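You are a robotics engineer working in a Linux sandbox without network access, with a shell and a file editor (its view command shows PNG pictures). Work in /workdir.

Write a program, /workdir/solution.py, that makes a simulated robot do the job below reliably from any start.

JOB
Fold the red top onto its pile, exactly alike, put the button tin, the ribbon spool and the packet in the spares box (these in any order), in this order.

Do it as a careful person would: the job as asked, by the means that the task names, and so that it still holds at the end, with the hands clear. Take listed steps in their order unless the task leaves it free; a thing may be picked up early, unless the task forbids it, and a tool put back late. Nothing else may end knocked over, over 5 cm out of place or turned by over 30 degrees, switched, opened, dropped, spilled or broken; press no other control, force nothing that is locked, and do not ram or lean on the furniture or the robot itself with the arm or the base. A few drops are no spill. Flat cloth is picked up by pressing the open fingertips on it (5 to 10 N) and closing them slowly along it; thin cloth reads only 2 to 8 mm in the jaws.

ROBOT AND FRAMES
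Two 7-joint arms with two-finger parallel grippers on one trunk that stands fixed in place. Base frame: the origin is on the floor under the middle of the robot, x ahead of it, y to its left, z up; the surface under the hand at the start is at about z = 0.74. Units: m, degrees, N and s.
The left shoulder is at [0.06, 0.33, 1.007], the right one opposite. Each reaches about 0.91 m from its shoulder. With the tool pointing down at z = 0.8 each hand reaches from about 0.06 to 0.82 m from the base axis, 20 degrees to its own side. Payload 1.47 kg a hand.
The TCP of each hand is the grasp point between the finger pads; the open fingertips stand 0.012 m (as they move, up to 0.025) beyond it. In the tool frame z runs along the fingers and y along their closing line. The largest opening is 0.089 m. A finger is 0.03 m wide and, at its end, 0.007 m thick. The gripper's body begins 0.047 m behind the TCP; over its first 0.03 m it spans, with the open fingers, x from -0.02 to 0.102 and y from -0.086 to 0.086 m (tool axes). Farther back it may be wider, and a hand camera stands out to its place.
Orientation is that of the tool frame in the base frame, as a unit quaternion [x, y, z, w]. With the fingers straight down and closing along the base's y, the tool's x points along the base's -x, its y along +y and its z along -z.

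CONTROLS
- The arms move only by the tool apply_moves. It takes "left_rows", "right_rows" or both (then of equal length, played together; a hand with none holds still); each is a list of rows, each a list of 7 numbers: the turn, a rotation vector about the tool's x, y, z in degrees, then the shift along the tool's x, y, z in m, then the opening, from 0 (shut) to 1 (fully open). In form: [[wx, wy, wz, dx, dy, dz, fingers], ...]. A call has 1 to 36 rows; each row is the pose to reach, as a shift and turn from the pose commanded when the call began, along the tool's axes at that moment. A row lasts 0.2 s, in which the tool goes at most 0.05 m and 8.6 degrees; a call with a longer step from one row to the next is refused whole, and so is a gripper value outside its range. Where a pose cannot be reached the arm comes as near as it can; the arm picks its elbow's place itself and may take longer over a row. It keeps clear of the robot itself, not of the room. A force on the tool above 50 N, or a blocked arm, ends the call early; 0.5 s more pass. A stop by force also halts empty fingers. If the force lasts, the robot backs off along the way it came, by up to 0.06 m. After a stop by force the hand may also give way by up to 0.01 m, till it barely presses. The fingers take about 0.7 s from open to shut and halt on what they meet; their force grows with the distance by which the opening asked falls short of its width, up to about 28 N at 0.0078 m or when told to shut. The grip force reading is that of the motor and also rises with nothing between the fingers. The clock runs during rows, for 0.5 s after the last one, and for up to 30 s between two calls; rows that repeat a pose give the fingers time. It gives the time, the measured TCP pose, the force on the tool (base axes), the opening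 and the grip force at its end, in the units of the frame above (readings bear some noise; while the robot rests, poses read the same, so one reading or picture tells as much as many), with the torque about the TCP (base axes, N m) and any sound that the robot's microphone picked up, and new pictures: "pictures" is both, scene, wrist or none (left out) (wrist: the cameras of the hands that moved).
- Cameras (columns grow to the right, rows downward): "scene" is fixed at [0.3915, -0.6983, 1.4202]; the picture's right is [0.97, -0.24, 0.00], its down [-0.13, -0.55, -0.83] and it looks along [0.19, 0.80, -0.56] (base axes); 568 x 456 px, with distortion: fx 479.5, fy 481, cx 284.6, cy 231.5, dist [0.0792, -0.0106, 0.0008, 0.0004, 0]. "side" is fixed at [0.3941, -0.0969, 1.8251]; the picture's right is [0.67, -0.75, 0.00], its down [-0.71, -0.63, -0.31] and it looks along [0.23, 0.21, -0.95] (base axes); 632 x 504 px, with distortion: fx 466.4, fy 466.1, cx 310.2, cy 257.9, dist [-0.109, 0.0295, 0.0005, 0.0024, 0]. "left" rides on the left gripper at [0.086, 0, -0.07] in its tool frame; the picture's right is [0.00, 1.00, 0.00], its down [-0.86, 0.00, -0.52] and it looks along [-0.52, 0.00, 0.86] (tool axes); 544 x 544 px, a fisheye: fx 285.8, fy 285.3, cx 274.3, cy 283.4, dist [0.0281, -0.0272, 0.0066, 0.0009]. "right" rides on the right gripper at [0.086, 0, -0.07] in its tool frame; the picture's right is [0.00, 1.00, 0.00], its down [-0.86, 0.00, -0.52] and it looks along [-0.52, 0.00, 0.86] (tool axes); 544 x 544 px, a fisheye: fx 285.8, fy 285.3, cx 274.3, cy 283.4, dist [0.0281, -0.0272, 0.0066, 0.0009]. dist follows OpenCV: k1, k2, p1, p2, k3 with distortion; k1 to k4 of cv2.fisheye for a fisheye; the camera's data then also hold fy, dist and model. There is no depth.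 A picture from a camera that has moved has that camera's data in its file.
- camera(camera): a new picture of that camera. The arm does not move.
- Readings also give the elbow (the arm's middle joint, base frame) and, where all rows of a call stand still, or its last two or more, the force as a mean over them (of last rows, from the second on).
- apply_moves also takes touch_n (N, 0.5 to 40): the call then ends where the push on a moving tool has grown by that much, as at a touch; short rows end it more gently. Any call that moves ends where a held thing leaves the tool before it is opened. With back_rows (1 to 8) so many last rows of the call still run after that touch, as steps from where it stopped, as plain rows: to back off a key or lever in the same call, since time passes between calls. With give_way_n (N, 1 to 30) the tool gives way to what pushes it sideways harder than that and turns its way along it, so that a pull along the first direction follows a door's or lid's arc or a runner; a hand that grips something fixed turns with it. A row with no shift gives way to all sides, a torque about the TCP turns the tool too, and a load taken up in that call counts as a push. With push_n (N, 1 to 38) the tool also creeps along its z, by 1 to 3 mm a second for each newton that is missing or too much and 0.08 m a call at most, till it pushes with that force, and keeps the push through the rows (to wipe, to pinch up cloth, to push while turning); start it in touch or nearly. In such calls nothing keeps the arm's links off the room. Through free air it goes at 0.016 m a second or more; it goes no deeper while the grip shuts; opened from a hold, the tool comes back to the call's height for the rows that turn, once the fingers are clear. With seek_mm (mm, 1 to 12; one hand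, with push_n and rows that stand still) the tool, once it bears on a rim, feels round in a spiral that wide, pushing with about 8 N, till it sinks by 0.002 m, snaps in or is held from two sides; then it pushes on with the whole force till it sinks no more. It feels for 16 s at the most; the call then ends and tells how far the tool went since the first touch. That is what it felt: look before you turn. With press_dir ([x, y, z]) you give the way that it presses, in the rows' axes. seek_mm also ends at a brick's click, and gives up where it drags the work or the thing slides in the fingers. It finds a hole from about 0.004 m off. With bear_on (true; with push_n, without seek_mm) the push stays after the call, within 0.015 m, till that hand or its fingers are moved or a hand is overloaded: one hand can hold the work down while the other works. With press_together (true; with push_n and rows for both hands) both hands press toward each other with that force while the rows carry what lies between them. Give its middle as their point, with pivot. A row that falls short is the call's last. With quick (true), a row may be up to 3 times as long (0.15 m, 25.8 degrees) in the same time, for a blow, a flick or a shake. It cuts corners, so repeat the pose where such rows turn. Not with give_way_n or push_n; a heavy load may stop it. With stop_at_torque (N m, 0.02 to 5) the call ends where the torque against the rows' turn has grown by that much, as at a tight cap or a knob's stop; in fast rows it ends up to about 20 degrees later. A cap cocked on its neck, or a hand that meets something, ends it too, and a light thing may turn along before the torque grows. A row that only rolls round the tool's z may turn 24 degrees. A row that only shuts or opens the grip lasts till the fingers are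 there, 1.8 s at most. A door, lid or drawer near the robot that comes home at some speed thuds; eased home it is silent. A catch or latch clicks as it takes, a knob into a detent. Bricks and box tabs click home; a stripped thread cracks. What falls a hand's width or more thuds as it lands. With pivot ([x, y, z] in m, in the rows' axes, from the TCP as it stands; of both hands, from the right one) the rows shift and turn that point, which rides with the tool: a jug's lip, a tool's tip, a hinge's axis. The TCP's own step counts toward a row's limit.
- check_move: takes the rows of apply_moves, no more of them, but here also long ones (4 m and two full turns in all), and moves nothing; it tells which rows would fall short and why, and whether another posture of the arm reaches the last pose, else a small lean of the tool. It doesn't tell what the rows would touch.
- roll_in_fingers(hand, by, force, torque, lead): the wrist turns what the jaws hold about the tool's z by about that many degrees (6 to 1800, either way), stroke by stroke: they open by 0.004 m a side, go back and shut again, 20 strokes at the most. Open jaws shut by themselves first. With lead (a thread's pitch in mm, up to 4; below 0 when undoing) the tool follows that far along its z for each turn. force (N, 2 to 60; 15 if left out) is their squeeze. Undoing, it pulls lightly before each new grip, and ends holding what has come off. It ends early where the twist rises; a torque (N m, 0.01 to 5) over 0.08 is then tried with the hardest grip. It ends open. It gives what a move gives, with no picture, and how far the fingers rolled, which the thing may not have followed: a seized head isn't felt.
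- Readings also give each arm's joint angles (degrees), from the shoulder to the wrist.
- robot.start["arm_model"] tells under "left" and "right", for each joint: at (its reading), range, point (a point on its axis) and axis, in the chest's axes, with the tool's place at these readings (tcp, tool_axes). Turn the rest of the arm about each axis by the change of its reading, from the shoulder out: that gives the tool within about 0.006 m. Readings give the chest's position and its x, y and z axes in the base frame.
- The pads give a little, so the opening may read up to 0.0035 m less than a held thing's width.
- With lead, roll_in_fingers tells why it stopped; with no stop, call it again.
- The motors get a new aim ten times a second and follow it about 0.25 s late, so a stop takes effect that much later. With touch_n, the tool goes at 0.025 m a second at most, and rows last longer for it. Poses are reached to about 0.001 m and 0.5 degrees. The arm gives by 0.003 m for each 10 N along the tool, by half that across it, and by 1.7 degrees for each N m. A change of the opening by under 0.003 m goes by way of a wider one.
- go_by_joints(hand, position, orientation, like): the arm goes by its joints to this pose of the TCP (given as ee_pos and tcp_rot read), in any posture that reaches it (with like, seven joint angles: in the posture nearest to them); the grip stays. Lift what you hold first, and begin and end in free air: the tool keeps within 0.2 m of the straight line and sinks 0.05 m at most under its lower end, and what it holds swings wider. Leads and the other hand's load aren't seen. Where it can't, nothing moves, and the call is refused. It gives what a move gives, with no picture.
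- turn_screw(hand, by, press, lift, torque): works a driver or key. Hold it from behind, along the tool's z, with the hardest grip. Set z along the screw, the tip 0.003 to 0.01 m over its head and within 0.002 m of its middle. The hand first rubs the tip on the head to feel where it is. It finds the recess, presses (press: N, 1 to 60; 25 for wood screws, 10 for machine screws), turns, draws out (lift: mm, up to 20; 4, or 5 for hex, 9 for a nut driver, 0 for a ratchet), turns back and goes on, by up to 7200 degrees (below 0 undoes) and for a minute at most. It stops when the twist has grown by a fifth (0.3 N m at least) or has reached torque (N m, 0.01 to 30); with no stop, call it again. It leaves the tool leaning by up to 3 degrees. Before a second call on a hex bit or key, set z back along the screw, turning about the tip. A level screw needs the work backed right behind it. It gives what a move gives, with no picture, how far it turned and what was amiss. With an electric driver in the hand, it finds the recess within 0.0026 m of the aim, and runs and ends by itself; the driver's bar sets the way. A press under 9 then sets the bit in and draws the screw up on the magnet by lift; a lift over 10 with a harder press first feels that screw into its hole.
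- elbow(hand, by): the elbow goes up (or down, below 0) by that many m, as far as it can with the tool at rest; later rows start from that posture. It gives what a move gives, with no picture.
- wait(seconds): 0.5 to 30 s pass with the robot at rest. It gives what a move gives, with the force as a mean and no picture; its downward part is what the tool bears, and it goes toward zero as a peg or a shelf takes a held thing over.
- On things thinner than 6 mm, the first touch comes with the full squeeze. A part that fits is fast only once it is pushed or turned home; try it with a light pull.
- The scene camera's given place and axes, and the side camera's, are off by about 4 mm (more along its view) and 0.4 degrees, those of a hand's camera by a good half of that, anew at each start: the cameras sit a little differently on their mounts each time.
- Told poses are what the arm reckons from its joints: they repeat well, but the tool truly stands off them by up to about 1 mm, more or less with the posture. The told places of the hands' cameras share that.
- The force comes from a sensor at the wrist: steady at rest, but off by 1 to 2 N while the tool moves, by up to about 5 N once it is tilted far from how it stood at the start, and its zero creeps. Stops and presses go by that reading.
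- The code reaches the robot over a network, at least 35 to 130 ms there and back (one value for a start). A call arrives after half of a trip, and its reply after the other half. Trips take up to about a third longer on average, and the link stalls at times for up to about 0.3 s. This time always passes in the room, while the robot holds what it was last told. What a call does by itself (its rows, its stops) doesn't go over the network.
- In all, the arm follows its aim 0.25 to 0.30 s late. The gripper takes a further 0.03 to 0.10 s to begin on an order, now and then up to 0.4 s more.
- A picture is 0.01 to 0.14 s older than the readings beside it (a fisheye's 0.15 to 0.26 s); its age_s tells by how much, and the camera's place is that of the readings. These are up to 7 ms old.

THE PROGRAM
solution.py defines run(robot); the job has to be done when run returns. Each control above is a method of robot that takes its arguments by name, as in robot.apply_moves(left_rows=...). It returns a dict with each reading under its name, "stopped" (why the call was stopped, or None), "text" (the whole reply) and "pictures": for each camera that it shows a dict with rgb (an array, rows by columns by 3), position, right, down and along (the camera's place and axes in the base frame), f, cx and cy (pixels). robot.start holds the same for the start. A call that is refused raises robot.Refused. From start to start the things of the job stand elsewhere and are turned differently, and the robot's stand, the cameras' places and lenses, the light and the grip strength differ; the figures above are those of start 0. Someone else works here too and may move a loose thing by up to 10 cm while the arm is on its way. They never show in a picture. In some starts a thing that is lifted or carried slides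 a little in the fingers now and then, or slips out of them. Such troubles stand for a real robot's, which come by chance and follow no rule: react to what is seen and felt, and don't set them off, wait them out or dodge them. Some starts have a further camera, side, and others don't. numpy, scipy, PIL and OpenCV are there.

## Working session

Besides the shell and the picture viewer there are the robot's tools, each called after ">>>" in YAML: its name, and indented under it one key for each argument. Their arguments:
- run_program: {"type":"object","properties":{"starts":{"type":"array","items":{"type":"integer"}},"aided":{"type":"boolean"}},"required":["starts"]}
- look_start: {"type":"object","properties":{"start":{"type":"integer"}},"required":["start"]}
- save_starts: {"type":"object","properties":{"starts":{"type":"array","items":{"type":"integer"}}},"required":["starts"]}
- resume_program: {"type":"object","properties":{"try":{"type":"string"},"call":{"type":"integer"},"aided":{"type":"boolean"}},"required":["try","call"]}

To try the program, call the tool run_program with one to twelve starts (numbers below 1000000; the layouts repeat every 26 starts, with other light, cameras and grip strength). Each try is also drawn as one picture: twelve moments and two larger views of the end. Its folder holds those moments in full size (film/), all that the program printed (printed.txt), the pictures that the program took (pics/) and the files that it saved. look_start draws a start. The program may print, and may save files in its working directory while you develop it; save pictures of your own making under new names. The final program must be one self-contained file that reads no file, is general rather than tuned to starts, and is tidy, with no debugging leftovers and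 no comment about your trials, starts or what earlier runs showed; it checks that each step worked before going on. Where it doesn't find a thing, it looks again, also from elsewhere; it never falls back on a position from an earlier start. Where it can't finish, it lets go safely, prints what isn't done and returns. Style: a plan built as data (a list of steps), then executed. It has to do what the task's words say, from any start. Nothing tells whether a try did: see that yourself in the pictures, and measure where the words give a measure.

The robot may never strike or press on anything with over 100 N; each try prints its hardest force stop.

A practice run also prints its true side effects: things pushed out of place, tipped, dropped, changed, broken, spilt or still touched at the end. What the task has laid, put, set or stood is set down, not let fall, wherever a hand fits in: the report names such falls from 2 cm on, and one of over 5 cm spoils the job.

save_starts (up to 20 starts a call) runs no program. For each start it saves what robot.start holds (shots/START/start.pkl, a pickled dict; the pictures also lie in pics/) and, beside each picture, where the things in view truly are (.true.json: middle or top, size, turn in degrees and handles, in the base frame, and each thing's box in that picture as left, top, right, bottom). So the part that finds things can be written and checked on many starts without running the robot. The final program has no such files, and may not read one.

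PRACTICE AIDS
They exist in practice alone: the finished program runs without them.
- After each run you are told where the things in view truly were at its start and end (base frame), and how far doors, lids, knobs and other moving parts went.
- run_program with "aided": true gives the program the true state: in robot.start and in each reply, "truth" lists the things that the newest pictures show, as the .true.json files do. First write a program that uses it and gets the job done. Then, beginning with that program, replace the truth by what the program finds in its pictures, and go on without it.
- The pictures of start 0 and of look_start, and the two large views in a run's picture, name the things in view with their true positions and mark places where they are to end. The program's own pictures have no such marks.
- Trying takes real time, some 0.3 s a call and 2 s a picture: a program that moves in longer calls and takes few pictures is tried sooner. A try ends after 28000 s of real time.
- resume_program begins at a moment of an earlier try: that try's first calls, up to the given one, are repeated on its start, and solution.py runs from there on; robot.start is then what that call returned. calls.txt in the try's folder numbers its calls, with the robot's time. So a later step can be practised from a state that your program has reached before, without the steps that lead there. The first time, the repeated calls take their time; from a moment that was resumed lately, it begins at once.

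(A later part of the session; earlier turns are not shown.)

>>> run_program:
  starts: [105,106,107,110,111,112,113,114,115,116,117,119]

```text
start 105: the program ran to its end; ended at 399 s after 193 calls; force stops 0; side effects: none; picture: runs/027_start105/film.png
truly, at the start (base frame, m): red top middle [0.404, 0.18, 0.772], its own corners (two of the hem, then the upper outer ends) [[0.387, 0.103, 0.741], [0.398, 0.175, 0.741], [0.512, 0.201, 0.741], [0.315, 0.148, 0.741]], the middle of its top edge [0.448, 0.255, 0.745], 21% lying open; button tin middle [0.625, -0.229, 0.759], turned -22.0 degrees; spares box top [0.612, -0.341, 0.753], turned -89.0 degrees; ribbon spool middle [0.624, -0.037, 0.752], turned 122.0 degrees; packet middle [0.543, -0.081, 0.755], turned 97.0 degrees
truly, at the end (base frame, m): red top middle [0.341, -0.272, 0.825], its own corners (two of the hem, then the upper outer ends) [[0.456, -0.2, 0.804], [0.427, -0.314, 0.82], [0.346, -0.242, 0.832], [0.365, -0.288, 0.826]], the middle of its top edge [0.455, -0.266, 0.815], 28% lying open; button tin middle [0.584, -0.318, 0.763], turned -103.0 degrees; spares box top [0.612, -0.341, 0.753], turned -89.0 degrees; ribbon spool middle [0.647, -0.32, 0.765], turned 113.0 degrees; packet middle [0.613, -0.37, 0.763], turned 0.0 degrees; spares box middle [0.612, -0.341, 0.766], turned -89.0 degrees; folded red top middle [0.348, -0.272, 0.801], turned -91.0 degrees; spares board middle [0.611, -0.261, 0.744], turned -89.0 degrees; folded red top middle [0.355, -0.267, 0.78], turned -90.0 degrees; folded red top middle [0.348, -0.275, 0.759], turned -92.0 degrees; order board middle [0.348, -0.271, 0.744], turned -91.0 degrees
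make room for folding: the fingers didn't get the packet
All done.

start 106: the program ran to its end; ended at 350 s after 178 calls; force stops 0; side effects: none; picture: runs/027_start106/film.png
truly, at the start (base frame, m): red top middle [0.399, 0.162, 0.772], its own corners (two of the hem, then the upper outer ends) [[0.384, 0.084, 0.741], [0.393, 0.156, 0.741], [0.506, 0.186, 0.741], [0.311, 0.128, 0.741]], the middle of its top edge [0.441, 0.238, 0.745], 20% lying open; button tin middle [0.512, -0.096, 0.756], turned 56.0 degrees; spares box top [0.61, -0.34, 0.753], turned -90.0 degrees; ribbon spool middle [0.675, -0.186, 0.761], turned -38.0 degrees; packet middle [0.596, -0.166, 0.759], turned -106.0 degrees; folded red top middle [0.353, -0.352, 0.801], turned -92.0 degrees; folded red top middle [0.359, -0.347, 0.78], turned -90.0 degrees; folded red top middle [0.353, -0.356, 0.759], turned -93.0 degrees; order board middle [0.353, -0.351, 0.744], turned -92.0 degrees; spares board middle [0.61, -0.26, 0.744], turned -90.0 degrees; spares box middle [0.61, -0.34, 0.766], turned -90.0 degrees
truly, at the end (base frame, m): red top middle [0.343, -0.345, 0.824], its own corners (two of the hem, then the upper outer ends) [[0.432, -0.303, 0.822], [0.445, -0.389, 0.817], [0.351, -0.313, 0.822], [0.362, -0.376, 0.822]], the middle of its top edge [0.453, -0.356, 0.816], 27% lying open; button tin middle [0.576, -0.311, 0.763], turned 27.0 degrees; spares box top [0.61, -0.339, 0.753], turned -90.0 degrees; ribbon spool middle [0.645, -0.312, 0.765], turned -50.0 degrees; packet middle [0.611, -0.362, 0.763], turned -180.0 degrees; spares box middle [0.61, -0.339, 0.766], turned -90.0 degrees; folded red top middle [0.353, -0.352, 0.801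], turned -92.0 degrees; spares board middle [0.61, -0.26, 0.744], turned -90.0 degrees; folded red top middle [0.359, -0.347, 0.78], turned -90.0 degrees; folded red top middle [0.353, -0.356, 0.759], turned -93.0 degrees; order board middle [0.353, -0.351, 0.744], turned -92.0 degrees
All done.

start 107: the program ran to its end; ended at 356 s after 170 calls; force stops 0; side effects: none; picture: runs/027_start107/film.png
truly, at the start (base frame, m): red top middle [0.403, 0.052, 0.772], its own corners (two of the hem, then the upper outer ends) [[0.409, -0.027, 0.741], [0.399, 0.045, 0.741], [0.5, 0.103, 0.741], [0.327, -0.005, 0.741]], the middle of its top edge [0.423, 0.136, 0.745], 21% lying open; button tin middle [0.667, -0.219, 0.759], turned -37.0 degrees; spares box top [0.61, -0.34, 0.753], turned -90.0 degrees; ribbon spool middle [0.515, -0.117, 0.758], turned 86.0 degrees; packet middle [0.58, -0.212, 0.759], turned -164.0 degrees; folded red top middle [0.368, -0.356, 0.801], turned -90.0 degrees; folded red top middle [0.375, -0.351, 0.78], turned -89.0 degrees; folded red top middle [0.368, -0.359, 0.759], turned -92.0 degrees; order board middle [0.368, -0.356, 0.744], turned -90.0 degrees; spares board middle [0.61, -0.26, 0.744], turned -90.0 degrees; spares box middle [0.61, -0.34, 0.766], turned -90.0 degrees
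truly, at the end (base frame, m): red top middle [0.369, -0.363, 0.824], its own corners (two of the hem, then the upper outer ends) [[0.461, -0.299, 0.813], [0.447, -0.435, 0.814], [0.396, -0.336, 0.822], [0.404, -0.387, 0.821]], the middle of its top edge [0.493, -0.367, 0.805], 29% lying open; button tin middle [0.577, -0.316, 0.763], turned -87.0 degrees; spares box top [0.61, -0.34, 0.753], turned -90.0 degrees; ribbon spool middle [0.649, -0.32, 0.765], turned 61.0 degrees; packet middle [0.611, -0.368, 0.763], turned 180.0 degrees; folded red top middle [0.368, -0.357, 0.801], turned -90.0 degrees; spares box middle [0.61, -0.34, 0.766], turned -90.0 degrees; folded red top middle [0.375, -0.351, 0.78], turned -89.0 degrees; spares board middle [0.61, -0.26, 0.744], turned -90.0 degrees; folded red top middle [0.368, -0.359, 0.759], turned -92.0 degrees; order board middle [0.368, -0.356, 0.744], turned -90.0 degrees
All done.

start 110: the program ran to its end; ended at 316 s after 158 calls; force stops 0; side effects: none; picture: runs/027_start110/film.png
truly, at the start (base frame, m): red top middle [0.425, 0.044, 0.772], its own corners (two of the hem, then the upper outer ends) [[0.419, -0.035, 0.741], [0.421, 0.038, 0.741], [0.529, 0.08, 0.741], [0.342, 0.0, 0.741]], the middle of its top edge [0.458, 0.124, 0.745], 21% lying open; button tin middle [0.618, -0.281, 0.759], turned 31.0 degrees; spares box top [0.661, -0.4, 0.753], turned 88.0 degrees; ribbon spool middle [0.723, -0.142, 0.752], turned 128.0 degrees; packet middle [0.76, -0.267, 0.75], turned 53.0 degrees; folded red top middle [0.356, -0.426, 0.801], turned -89.0 degrees; folded red top middle [0.364, -0.419, 0.78], turned -88.0 degrees; folded red top middle [0.356, -0.428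, 0.759], turned -90.0 degrees; order board middle [0.355, -0.425, 0.744], turned -89.0 degrees; spares board middle [0.61, -0.36, 0.744], turned -90.0 degrees
truly, at the end (base frame, m): red top middle [0.344, -0.429, 0.824], its own corners (two of the hem, then the upper outer ends) [[0.412, -0.379, 0.813], [0.45, -0.461, 0.815], [0.364, -0.391, 0.832], [0.362, -0.472, 0.821]], the middle of its top edge [0.455, -0.433, 0.813], 26% lying open; button tin middle [0.627, -0.375, 0.763], turned -35.0 degrees; spares box top [0.661, -0.4, 0.753], turned 88.0 degrees; ribbon spool middle [0.697, -0.379, 0.765], turned 111.0 degrees; packet middle [0.659, -0.428, 0.763], turned -3.0 degrees; spares box middle [0.661, -0.4, 0.766], turned 88.0 degrees; spares board middle [0.61, -0.36, 0.744], turned -90.0 degrees; folded red top middle [0.356, -0.426, 0.801], turned -89.0 degrees; folded red top middle [0.364, -0.419, 0.78], turned -88.0 degrees; folded red top middle [0.356, -0.428, 0.759], turned -90.0 degrees; order board middle [0.355, -0.425, 0.744], turned -89.0 degrees
All done.

start 111: the program ran to its end; ended at 393 s after 187 calls; force stops 0; side effects: none; picture: runs/027_start111/film.png
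truly, at the start (base frame, m): red top middle [0.421, 0.094, 0.772], its own corners (two of the hem, then the upper outer ends) [[0.414, 0.015, 0.741], [0.417, 0.088, 0.741], [0.526, 0.128, 0.741], [0.337, 0.052, 0.741]], the middle of its top edge [0.456, 0.174, 0.745], 20% lying open; button tin middle [0.76, -0.208, 0.75], turned 102.0 degrees; spares box top [0.618, -0.347, 0.753], turned -89.0 degrees; ribbon spool middle [0.594, -0.159, 0.761], turned 117.0 degrees; packet middle [0.764, 0.033, 0.75], turned -21.0 degrees; folded red top middle [0.356, -0.349, 0.801], turned -95.0 degrees; folded red top middle [0.362, -0.347, 0.78], turned -94.0 degrees; folded red top middle [0.356, -0.355, 0.759], turned -96.0 degrees
truly, at the end (base frame, m): red top middle [0.351, -0.345, 0.825], its own corners (two of the hem, then the upper outer ends) [[0.423, -0.297, 0.813], [0.435, -0.389, 0.813], [0.413, -0.328, 0.825], [0.374, -0.357, 0.822]], the middle of its top edge [0.472, -0.348, 0.809], 29% lying open; button tin middle [0.586, -0.323, 0.763], turned 92.0 degrees; spares box top [0.618, -0.347, 0.753], turned -89.0 degrees; ribbon spool middle [0.654, -0.325, 0.765], turned 99.0 degrees; packet middle [0.615, -0.374, 0.763], turned 0.0 degrees; spares box middle [0.618, -0.347, 0.766], turned -89.0 degrees; folded red top middle [0.356, -0.349, 0.801], turned -95.0 degrees; spares board middle [0.617, -0.267, 0.744], turned -89.0 degrees; folded red top middle [0.362, -0.347, 0.78], turned -94.0 degrees; folded red top middle [0.356, -0.355, 0.759], turned -96.0 degrees; order board middle [0.356, -0.348, 0.744], turned -95.0 degrees
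put the packet in the spares box: the fingers didn't get the packet
All done.

start 112: the program ran to its end; ended at 374 s after 187 calls; force stops 0; side effects: none; picture: runs/027_start112/film.png
truly, at the start (base frame, m): red top middle [0.408, 0.176, 0.772], its own corners (two of the hem, then the upper outer ends) [[0.421, 0.098, 0.741], [0.405, 0.169, 0.741], [0.501, 0.236, 0.741], [0.338, 0.113, 0.741]], the middle of its top edge [0.422, 0.262, 0.745], 20% lying open; button tin middle [0.746, -0.072, 0.75], turned 136.0 degrees; spares box top [0.61, -0.24, 0.753], turned -90.0 degrees; ribbon spool middle [0.602, 0.018, 0.757], turned -97.0 degrees; packet middle [0.739, 0.139, 0.75], turned -41.0 degrees; folded red top middle [0.36, -0.203, 0.801], turned -89.0 degrees
truly, at the end (base frame, m): red top middle [0.352, -0.202, 0.824], its own corners (two of the hem, then the upper outer ends) [[0.441, -0.106, 0.825], [0.444, -0.241, 0.813], [0.379, -0.169, 0.826], [0.354, -0.218, 0.822]], the middle of its top edge [0.465, -0.2, 0.813], 28% lying open; button tin middle [0.582, -0.194, 0.763], turned 124.0 degrees; spares box top [0.614, -0.221, 0.753], turned -91.0 degrees; ribbon spool middle [0.651, -0.195, 0.765], turned -121.0 degrees; packet middle [0.617, -0.245, 0.763], turned 0.0 degrees; spares box middle [0.614, -0.221, 0.766], turned -91.0 degrees; folded red top middle [0.36, -0.203, 0.801], turned -89.0 degrees; spares board middle [0.615, -0.142, 0.744], turned -91.0 degrees; folded red top middle [0.368, -0.197, 0.78], turned -88.0 degrees; folded red top middle [0.36, -0.205, 0.759], turned -91.0 degrees; order board middle [0.36, -0.202, 0.744], turned -89.0 degrees
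All done.

start 113: the program ran to its end; ended at 413 s after 203 calls; force stops 0; side effects: none; picture: runs/027_start113/film.png
truly, at the start (base frame, m): red top middle [0.469, 0.046, 0.772], its own corners (two of the hem, then the upper outer ends) [[0.484, -0.032, 0.741], [0.467, 0.038, 0.741], [0.561, 0.107, 0.741], [0.4, -0.019, 0.741]], the middle of its top edge [0.481, 0.132, 0.745], 21% lying open; button tin middle [0.619, 0.054, 0.75], turned -93.0 degrees; spares box top [0.639, -0.295, 0.753], turned -167.0 degrees; ribbon spool middle [0.703, -0.157, 0.759], turned -31.0 degrees; packet middle [0.529, -0.103, 0.759], turned 20.0 degrees; folded red top middle [0.348, -0.36, 0.801], turned -87.0 degrees; folded red top middle [0.355, -0.352, 0.78], turned -86.0 degrees; folded red top middle [0.351, -0.36, 0.759], turned -88.0 degrees; order board middle [0.348, -0.359, 0.744], turned -87.0 degrees
truly, at the end (base frame, m): red top middle [0.333, -0.356, 0.824], its own corners (two of the hem, then the upper outer ends) [[0.42, -0.289, 0.813], [0.443, -0.376, 0.816], [0.345, -0.334, 0.825], [0.368, -0.392, 0.824]], the middle of its top edge [0.442, -0.348, 0.813], 27% lying open; button tin middle [0.598, -0.269, 0.763], turned -86.0 degrees; spares box top [0.638, -0.288, 0.753], turned -165.0 degrees; ribbon spool middle [0.658, -0.255, 0.765], turned -96.0 degrees; packet middle [0.644, -0.309, 0.763], turned 15.0 degrees; spares box middle [0.638, -0.288, 0.766], turned -165.0 degrees; spares board middle [0.61, -0.26, 0.744], turned -90.0 degrees; folded red top middle [0.348, -0.36, 0.801], turned -87.0 degrees; folded red top middle [0.355, -0.352, 0.78], turned -86.0 degrees; folded red top middle [0.351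, -0.36, 0.759], turned -88.0 degrees; order board middle [0.348, -0.359, 0.744], turned -87.0 degrees
make room for folding: a hand fell short of its pose
put the ribbon spool in the spares box: the fingers didn't get the ribbon spool
All done.

start 114: the program ran to its end; ended at 371 s after 184 calls; force stops 0; side effects: none; picture: runs/027_start114/film.png
truly, at the start (base frame, m): red top middle [0.393, 0.054, 0.772], its own corners (two of the hem, then the upper outer ends) [[0.41, -0.023, 0.741], [0.391, 0.047, 0.741], [0.483, 0.119, 0.741], [0.326, -0.012, 0.741]], the middle of its top edge [0.402, 0.141, 0.745], 21% lying open; button tin middle [0.755, -0.261, 0.75], turned 8.0 degrees; spares box top [0.604, -0.26, 0.753], turned 179.0 degrees; ribbon spool middle [0.753, -0.165, 0.752], turned -160.0 degrees; packet middle [0.58, -0.105, 0.759], turned -120.0 degrees; folded red top middle [0.357, -0.333, 0.801], turned -95.0 degrees; folded red top middle [0.363, -0.331, 0.78], turned -94.0 degrees; folded red top middle [0.356, -0.339, 0.759], turned -97.0 degrees; order board middle [0.357, -0.332, 0.744], turned -95.0 degrees
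truly, at the end (base frame, m): red top middle [0.349, -0.332, 0.824], its own corners (two of the hem, then the upper outer ends) [[0.418, -0.271, 0.813], [0.429, -0.351, 0.816], [0.372, -0.313, 0.825], [0.393, -0.365, 0.822]], the middle of its top edge [0.47, -0.341, 0.812], 28% lying open; button tin middle [0.573, -0.237, 0.763], turned 3.0 degrees; spares box top [0.604, -0.26, 0.753], turned 179.0 degrees; ribbon spool middle [0.633, -0.238, 0.765], turned -156.0 degrees; packet middle [0.604, -0.288, 0.763], turned 180.0 degrees; spares box middle [0.604, -0.26, 0.766], turned 179.0 degrees; folded red top middle [0.357, -0.333, 0.801], turned -95.0 degrees; spares board middle [0.613, -0.255, 0.744], turned -89.0 degrees; folded red top middle [0.363, -0.331, 0.78], turned -94.0 degrees; folded red top middle [0.356, -0.339, 0.759], turned -97.0 degrees; order board middle [0.357, -0.332, 0.744], turned -95.0 degrees
put the ribbon spool in the spares box: stopped in row 7 (right hand): the held thing left the tool; the commanded pose is now the measured one
All done.

start 115: the program ran to its end; ended at 363 s after 181 calls; force stops 0; side effects: none; picture: runs/027_start115/film.png
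truly, at the start (base frame, m): red top middle [0.49, 0.163, 0.772], its own corners (two of the hem, then the upper outer ends) [[0.486, 0.084, 0.741], [0.486, 0.157, 0.741], [0.594, 0.201, 0.741], [0.407, 0.117, 0.741]], the middle of its top edge [0.522, 0.244, 0.745], 20% lying open; button tin middle [0.698, -0.075, 0.757], turned -163.0 degrees; spares box top [0.74, -0.319, 0.753], turned -85.0 degrees; ribbon spool middle [0.752, -0.17, 0.761], turned 153.0 degrees; packet middle [0.625, -0.097, 0.757], turned 168.0 degrees; folded red top middle [0.468, -0.305, 0.801], turned -89.0 degrees
truly, at the end (base frame, m): red top middle [0.456, -0.302, 0.824], its own corners (two of the hem, then the upper outer ends) [[0.546, -0.275, 0.831], [0.538, -0.346, 0.818], [0.453, -0.281, 0.829], [0.488, -0.315, 0.82]], the middle of its top edge [0.576, -0.306, 0.813], 29% lying open; button tin middle [0.704, -0.3, 0.763], turned -179.0 degrees; spares box top [0.74, -0.319, 0.753], turned -85.0 degrees; ribbon spool middle [0.771, -0.293, 0.765], turned 145.0 degrees; packet middle [0.74, -0.346, 0.763], turned -174.0 degrees; spares box middle [0.74, -0.319, 0.766], turned -85.0 degrees; folded red top middle [0.468, -0.308, 0.801], turned -94.0 degrees; spares board middle [0.732, -0.239, 0.744], turned -85.0 degrees; folded red top middle [0.476, -0.299, 0.78], turned -89.0 degrees; folded red top middle [0.468, -0.306, 0.759], turned -90.0 degrees; order board middle [0.467, -0.304, 0.744], turned -89.0 degrees
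All done.

start 116: the program ran to its end; ended at 373 s after 186 calls; force stops 0; side effects: none; picture: runs/027_start116/film.png
truly, at the start (base frame, m): red top middle [0.397, -0.05, 0.772], its own corners (two of the hem, then the upper outer ends) [[0.397, -0.13, 0.741], [0.393, -0.057, 0.741], [0.498, -0.007, 0.741], [0.317, -0.101, 0.741]], the middle of its top edge [0.424, 0.032, 0.745], 20% lying open; button tin middle [0.62, -0.125, 0.75], turned 67.0 degrees; spares box top [0.615, -0.456, 0.753], turned -98.0 degrees; ribbon spool middle [0.713, -0.136, 0.752], turned 157.0 degrees; packet middle [0.663, -0.331, 0.759], turned -99.0 degrees; folded red top middle [0.354, -0.428, 0.801], turned -91.0 degrees; folded red top middle [0.361, -0.423, 0.78], turned -90.0 degrees; folded red top middle [0.354, -0.431, 0.759], turned -92.0 degrees; order board middle [0.354, -0.427, 0.744], turned -91.0 degrees; spares board middle [0.626, -0.376, 0.744], turned -98.0 degrees; spares box middle [0.615, -0.456, 0.766], turned -98.0 degrees
truly, at the end (base frame, m): red top middle [0.34, -0.43, 0.826], its own corners (two of the hem, then the upper outer ends) [[0.429, -0.399, 0.816], [0.411, -0.441, 0.817], [0.366, -0.414, 0.837], [0.356, -0.453, 0.831]], the middle of its top edge [0.462, -0.429, 0.813], 27% lying open; button tin middle [0.586, -0.427, 0.763], turned 44.0 degrees; spares box top [0.615, -0.456, 0.753], turned -98.0 degrees; ribbon spool middle [0.65, -0.438, 0.765], turned 131.0 degrees; packet middle [0.612, -0.483, 0.763], turned 171.0 degrees; spares box middle [0.615, -0.456, 0.766], turned -98.0 degrees; folded red top middle [0.354, -0.428, 0.801], turned -91.0 degrees; spares board middle [0.626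, -0.376, 0.744], turned -98.0 degrees; folded red top middle [0.361, -0.423, 0.78], turned -90.0 degrees; folded red top middle [0.354, -0.431, 0.759], turned -92.0 degrees; order board middle [0.354, -0.427, 0.744], turned -91.0 degrees
All done.

start 117: the program ran to its end; ended at 366 s after 173 calls; force stops 0; side effects: none; picture: runs/027_start117/film.png
truly, at the start (base frame, m): red top middle [0.489, 0.168, 0.772], its own corners (two of the hem, then the upper outer ends) [[0.481, 0.089, 0.741], [0.485, 0.161, 0.741], [0.595, 0.199, 0.741], [0.404, 0.126, 0.741]], the middle of its top edge [0.526, 0.246, 0.745], 20% lying open; button tin middle [0.629, -0.088, 0.759], turned -74.0 degrees; spares box top [0.611, -0.303, 0.753], turned -90.0 degrees; ribbon spool middle [0.756, -0.143, 0.752], turned -111.0 degrees; packet middle [0.698, 0.013, 0.75], turned -134.0 degrees; folded red top middle [0.349, -0.29, 0.801], turned -87.0 degrees; folded red top middle [0.357, -0.282, 0.78], turned -85.0 degrees; folded red top middle [0.352, -0.29, 0.759], turned -88.0 degrees; order board middle [0.349, -0.289, 0.744], turned -87.0 degrees; spares board middle [0.611, -0.223, 0.744], turned -90.0 degrees; spares box middle [0.611, -0.303, 0.766], turned -90.0 degrees
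truly, at the end (base frame, m): red top middle [0.334, -0.294, 0.824], its own corners (two of the hem, then the upper outer ends) [[0.433, -0.221, 0.813], [0.427, -0.349, 0.818], [0.361, -0.26, 0.833], [0.356, -0.312, 0.825]], the middle of its top edge [0.452, -0.289, 0.813], 28% lying open; button tin middle [0.58, -0.28, 0.763], turned -127.0 degrees; spares box top [0.611, -0.303, 0.753], turned -90.0 degrees; ribbon spool middle [0.641, -0.279, 0.765], turned -126.0 degrees; packet middle [0.611, -0.33, 0.763], turned -180.0 degrees; spares box middle [0.611, -0.303, 0.766], turned -90.0 degrees; folded red top middle [0.349, -0.29, 0.801], turned -87.0 degrees; folded red top middle [0.357, -0.282, 0.78], turned -85.0 degrees; spares board middle [0.612, -0.223, 0.744], turned -90.0 degrees; folded red top middle [0.352, -0.29, 0.759], turned -88.0 degrees; order board middle [0.349, -0.289, 0.744], turned -87.0 degrees
All done.

start 119: the program ran to its end; ended at 363 s after 178 calls; force stops 0; side effects: none; picture: runs/027_start119/film.png
truly, at the start (base frame, m): red top middle [0.424, -0.046, 0.772], its own corners (two of the hem, then the upper outer ends) [[0.436, -0.124, 0.741], [0.421, -0.053, 0.741], [0.518, 0.012, 0.741], [0.353, -0.107, 0.741]], the middle of its top edge [0.439, 0.039, 0.745], 21% lying open; button tin middle [0.762, -0.271, 0.755], turned 85.0 degrees; spares box top [0.66, -0.44, 0.753], turned -90.0 degrees; ribbon spool middle [0.731, -0.153, 0.752], turned 163.0 degrees; packet middle [0.612, -0.211, 0.759], turned 99.0 degrees; folded red top middle [0.407, -0.38, 0.801], turned -96.0 degrees; folded red top middle [0.413, -0.379, 0.78], turned -95.0 degrees; folded red top middle [0.407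, -0.387, 0.759], turned -97.0 degrees; order board middle [0.407, -0.379, 0.744], turned -96.0 degrees
truly, at the end (base frame, m): red top middle [0.396, -0.376, 0.824], its own corners (two of the hem, then the upper outer ends) [[0.487, -0.302, 0.816], [0.488, -0.422, 0.818], [0.418, -0.346, 0.827], [0.419, -0.404, 0.825]], the middle of its top edge [0.516, -0.382, 0.813], 28% lying open; button tin middle [0.626, -0.415, 0.763], turned 105.0 degrees; spares box top [0.66, -0.44, 0.753], turned -90.0 degrees; ribbon spool middle [0.695, -0.416, 0.765], turned 149.0 degrees; packet middle [0.662, -0.466, 0.763], turned 0.0 degrees; spares box middle [0.66, -0.44, 0.766], turned -90.0 degrees; folded red top middle [0.407, -0.38, 0.801], turned -96.0 degrees; spares board middle [0.66, -0.36, 0.744], turned -90.0 degrees; folded red top middle [0.413, -0.379, 0.78], turned -95.0 degrees; folded red top middle [0.407, -0.387, 0.759], turned -97.0 degrees; order board middle [0.407, -0.379, 0.744], turned -96.0 degrees
put the button tin in the spares box: the fingers didn't get the button tin
All done.
```

```bash
cd /workdir/dev && W=450 python show.py 027 E && W=225 O=b python show.py 027 0,-2,-1,E && python t_on.py 027
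```

```text
105 first [(0.04, (0.91)), (0.03, (0.66))] | sq0.93 ext [-105  113  -90   93] sl1.0 print [11  2] -5.9 590 | sq0.93 ext [-104  121  -94   95] sl1.0 print [20 11] 1.1 572
106 first [(0.029, (0.66)), (0.029, (0.69))] | sq0.94 ext [-107  111  -84   99] sl1.4 print [9 7] -4.4 648 | sq0.91 ext [-108  113  -86  105] sl-1.6 print [13 11] 1.2 587
107 first [(0.035, (0.82)), (0.027, (0.68))] | sq0.94 ext [-106  108  -88   92] sl1.0 print [8 2] -7.1 600 | sq0.92 ext [-100  130 -102   88] sl-0.7 print [35  1] 0.2 538
110 first [(0.032, (0.69)), (0.028, (0.7))] | sq0.93 ext [-110  107  -90   95] sl1.3 print [5 2] -8.3 586 | sq0.92 ext [-112  107 -101   92] sl-0.3 print [15  1] 2.3 549
111 first [(0.037, (0.82)), (0.029, (0.69))] | sq0.92 ext [-109  110  -89   96] sl1.5 print [7 3] -5.0 580 | sq0.89 ext [-114  126  -90  105] sl1.8 print [28 13] 3.7 579
112 first [(0.04, (0.91)), (0.029, (0.69))] | sq0.92 ext [-108  111  -88   96] sl1.2 print [8 4] -6.9 599 | sq0.85 ext [-106  115  -94  122] sl2.4 print [18  5] 7.1 603
113 first [(0.029, (0.67)), (0.025, (0.71))] | sq0.92 ext [-110  104  -84   97] sl1.7 print [3 6] -5.9 617 | sq0.90 ext [-124  106  -82  104] sl3.3 print [ 8 10] 9.0 595
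114 first [(0.039, (0.87)), (0.027, (0.69))] | sq0.92 ext [-108  112  -90   95] sl1.1 print [8 3] -6.7 601 | sq0.90 ext [-111  128  -97  104] sl5.2 print [30  0] 8.2 593
115 first [(0.038, (0.92)), (0.028, (0.69))] | sq0.93 ext [-108  105  -88   92] sl1.4 print [6 3] -4.4 644 | sq0.92 ext [-113  113  -91  107] sl3.9 print [11 14] 2.3 605
116 first [(0.031, (0.68)), (0.027, (0.72))] | sq0.93 ext [-108  109  -90   93] sl1.5 print [8 2] -5.3 645 | sq0.92 ext [-113  121  -94   87] sl-0.6 print [20  5] 3.7 634
117 first [(0.04, (0.91)), (0.028, (0.68))] | sq0.92 ext [-111  105  -89   92] sl1.4 print [4 2] -4.4 611 | sq0.88 ext [-120  110 -100   96] sl-0.1 print [10  1] 5.0 575
119 first [(0.038, (0.87)), (0.026, (0.72))] | sq0.92 ext [-110  108  -88   96] sl1.5 print [6 4] -7.0 589 | sq0.92 ext [-116  122  -96  106] sl4.4 print [19  5] 11.4 580
```

View /workdir/dev/a.png

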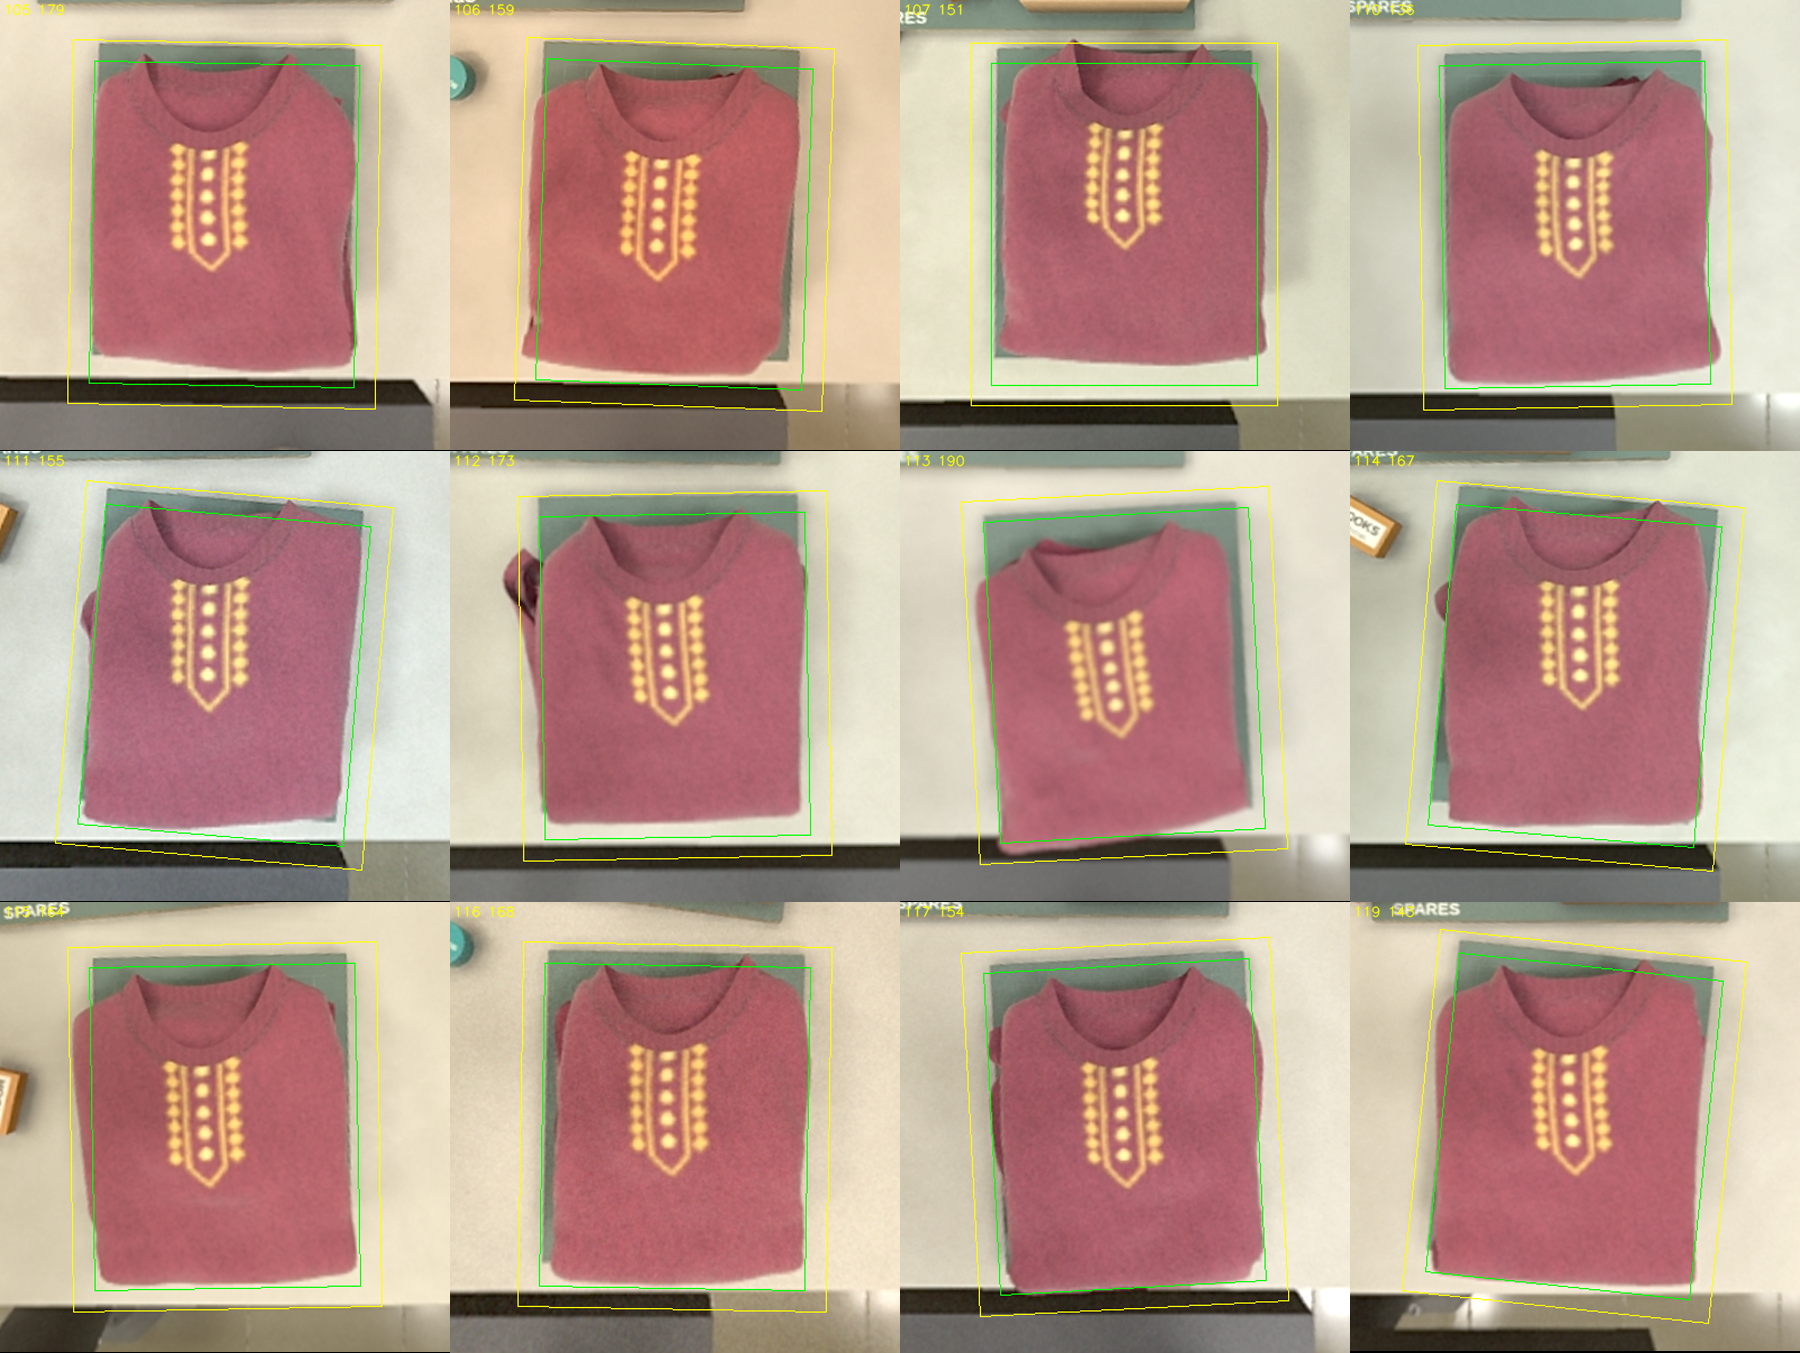

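View /workdir/dev/b.png

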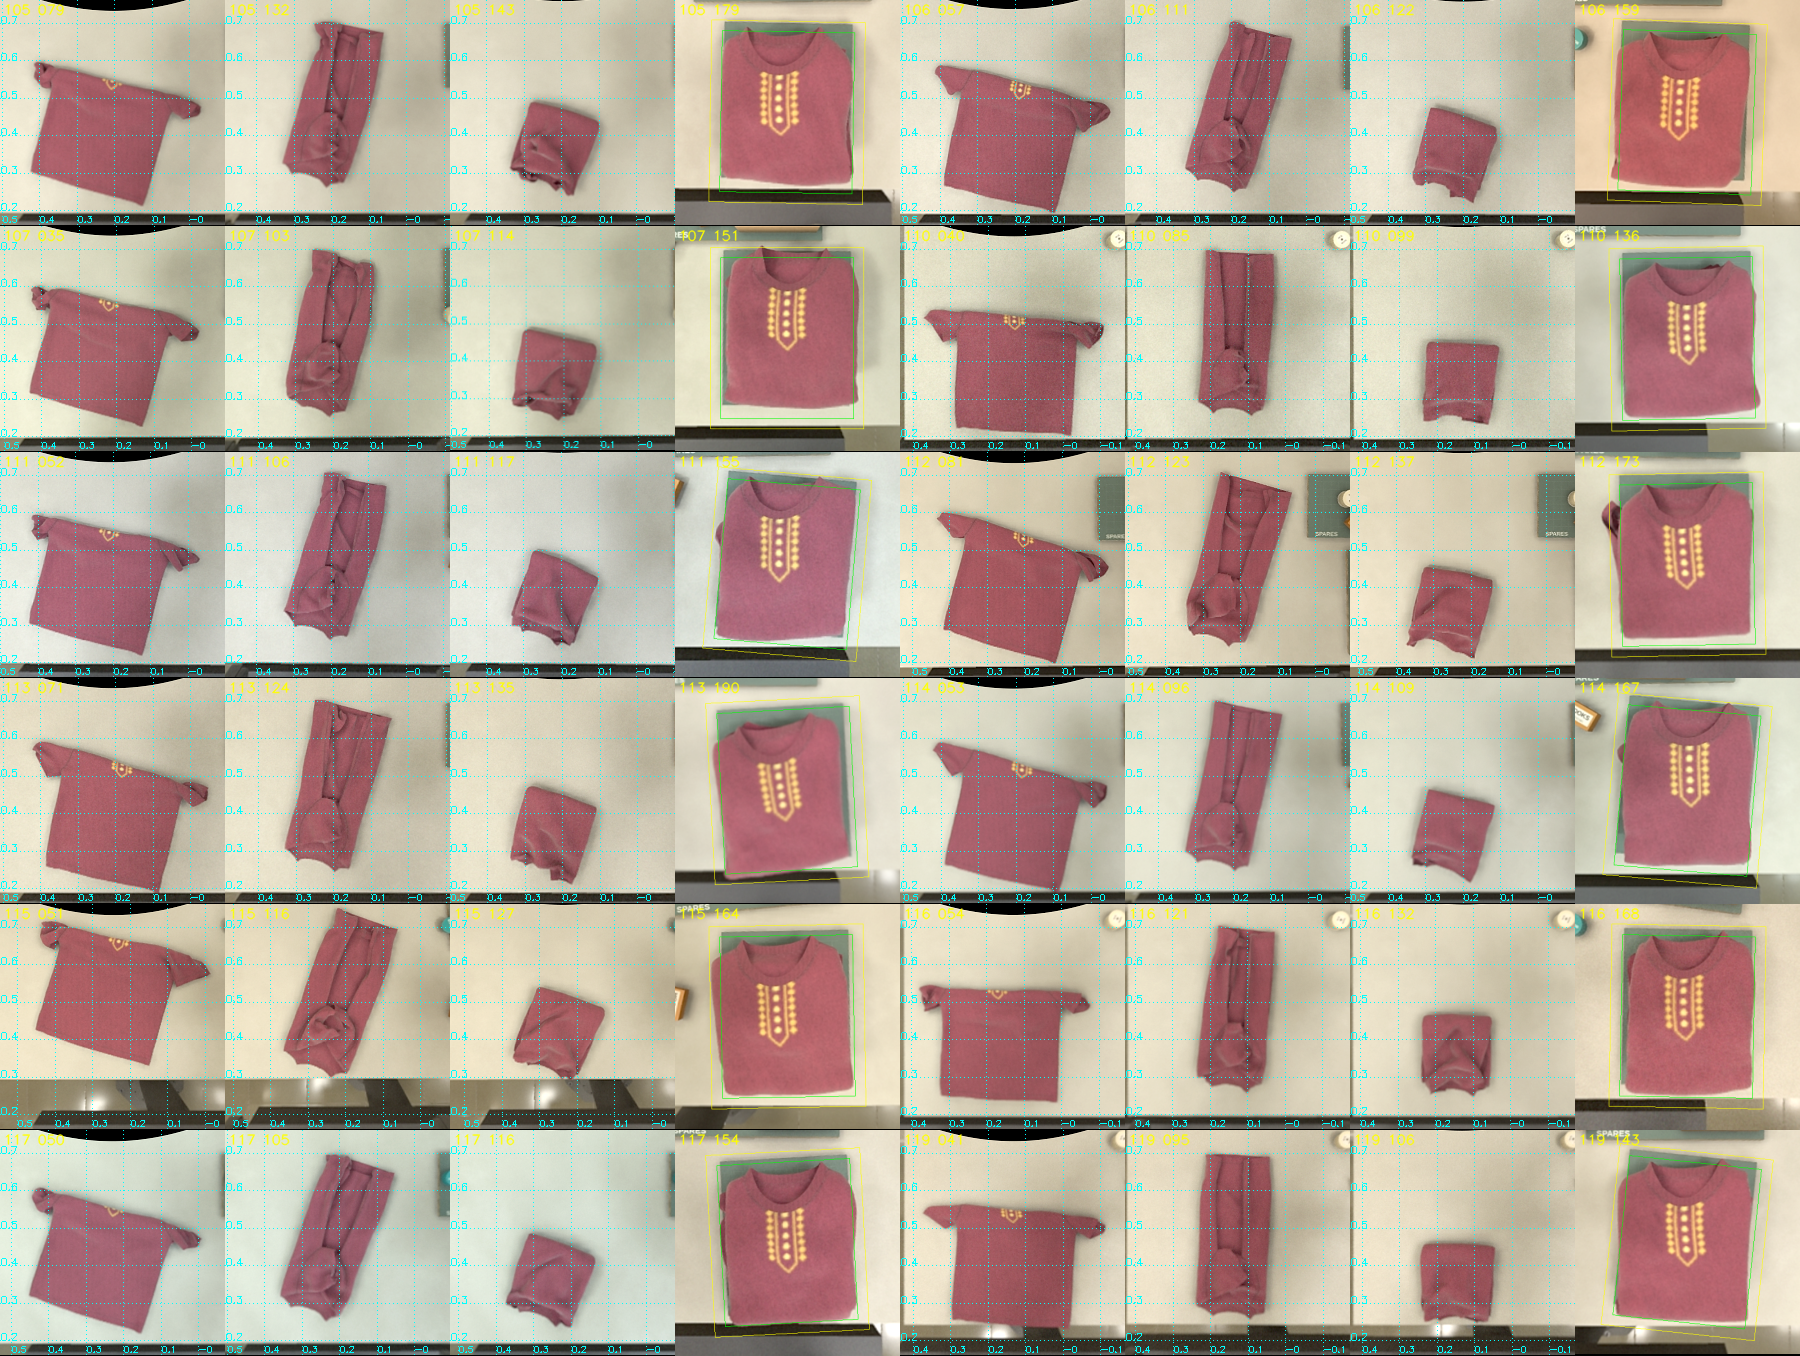

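```bash
cd /workdir/dev && cp ../solution.py old/solution_027.py && W=360 python show.py 027 2,4,-3,-2,-1 112,114,111,105 && for s in 112 114 111 105; do ls ../runs/027_start$s/pics | tr '\n' ' '; echo; done
```

```text
000_left.json 000_left.png 000_right.json 000_right.png 000_scene.json 000_scene.png 000_side.json 000_side.png 005_right.json 005_right.png 007_right.json 007_right.png 010_right.json 010_right.png 012_left.json 012_left.png 014_right.json 014_right.png 018_right.json 018_right.png 031_right.json 031_right.png 044_left.json 044_left.png 058_right.json 058_right.png 060_left.json 060_left.png 081_left.json 081_left.png 094_left.json 094_left.png 101_left.json 101_left.png 105_left.json 105_left.png 114_left.json 114_left.png 123_left.json 123_left.png 124_left.json 124_left.png 125_left.json 125_left.png 137_left.json 137_left.png 140_right.json 140_right.png 142_right.json 142_right.png 155_right.json 155_right.png 158_right.json 158_right.png 171_right.json 171_right.png 173_right.json 173_right.png 176_right.json 176_right.png 179_right.json 179_right.png 190_right.json 190_right.png 191_right.json 191_right.png 195_right.json 195_right.png 206_right.json 206_right.png 208_right.json 208_right.png 211_right.json 211_right.png 222_right.json 222_right.png 
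000_left.json 000_left.png 000_right.json 000_right.png 000_scene.json 000_scene.png 000_side.json 000_side.png 005_right.json 005_right.png 007_right.json 007_right.png 010_right.json 010_right.png 012_left.json 012_left.png 014_right.json 014_right.png 018_right.json 018_right.png 031_right.json 031_right.png 033_left.json 033_left.png 053_left.json 053_left.png 065_left.json 065_left.png 073_left.json 073_left.png 076_left.json 076_left.png 087_left.json 087_left.png 096_left.json 096_left.png 097_left.json 097_left.png 098_left.json 098_left.png 109_left.json 109_left.png 113_right.json 113_right.png 115_right.json 115_right.png 129_right.json 129_right.png 132_right.json 132_right.png 145_right.json 145_right.png 147_right.json 147_right.png 149_right.json 149_right.png 153_right.json 153_right.png 163_right.json 163_right.png 165_right.json 165_right.png 167_right.json 167_right.png 169_right.json 169_right.png 173_right.json 173_right.png 184_right.json 184_right.png 186_right.json 186_right.png 189_right.json 189_right.png 201_right.json 201_right.png 203_right.json 203_right.png 206_right.json 206_right.png 217_right.json 217_right.png 
000_left.json 000_left.png 000_right.json 000_right.png 000_scene.json 000_scene.png 000_side.json 000_side.png 005_right.json 005_right.png 007_right.json 007_right.png 010_right.json 010_right.png 012_left.json 012_left.png 014_right.json 014_right.png 018_left.json 018_left.png 032_right.json 032_right.png 035_left.json 035_left.png 052_left.json 052_left.png 064_left.json 064_left.png 071_left.json 071_left.png 075_left.json 075_left.png 085_left.json 085_left.png 096_left.json 096_left.png 097_left.json 097_left.png 106_left.json 106_left.png 117_left.json 117_left.png 121_right.json 121_right.png 123_right.json 123_right.png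 136_right.json 136_right.png 140_right.json 140_right.png 153_right.json 153_right.png 155_right.json 155_right.png 157_right.json 157_right.png 161_right.json 161_right.png 172_right.json 172_right.png 174_right.json 174_right.png 178_right.json 178_right.png 189_right.json 189_right.png 191_right.json 191_right.png 194_right.json 194_right.png 203_right.json 203_right.png 205_right.json 205_right.png 208_right.json 208_right.png 211_right.json 211_right.png 222_right.json 222_right.png 
000_left.json 000_left.png 000_right.json 000_right.png 000_scene.json 000_scene.png 000_side.json 000_side.png 005_right.json 005_right.png 007_right.json 007_right.png 010_right.json 010_right.png 012_left.json 012_left.png 014_right.json 014_right.png 018_right.json 018_right.png 028_right.json 028_right.png 029_right.json 029_right.png 034_right.json 034_right.png 047_right.json 047_right.png 061_right.json 061_right.png 063_left.json 063_left.png 079_left.json 079_left.png 091_left.json 091_left.png 098_left.json 098_left.png 102_left.json 102_left.png 113_left.json 113_left.png 122_left.json 122_left.png 123_left.json 123_left.png 132_left.json 132_left.png 143_left.json 143_left.png 146_right.json 146_right.png 148_right.json 148_right.png 161_right.json 161_right.png 164_right.json 164_right.png 177_right.json 177_right.png 179_right.json 179_right.png 182_right.json 182_right.png 185_right.json 185_right.png 196_right.json 196_right.png 198_right.json 198_right.png 202_right.json 202_right.png 213_right.json 213_right.png 215_right.json 215_right.png 218_right.json 218_right.png 229_right.json 229_right.png 
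```

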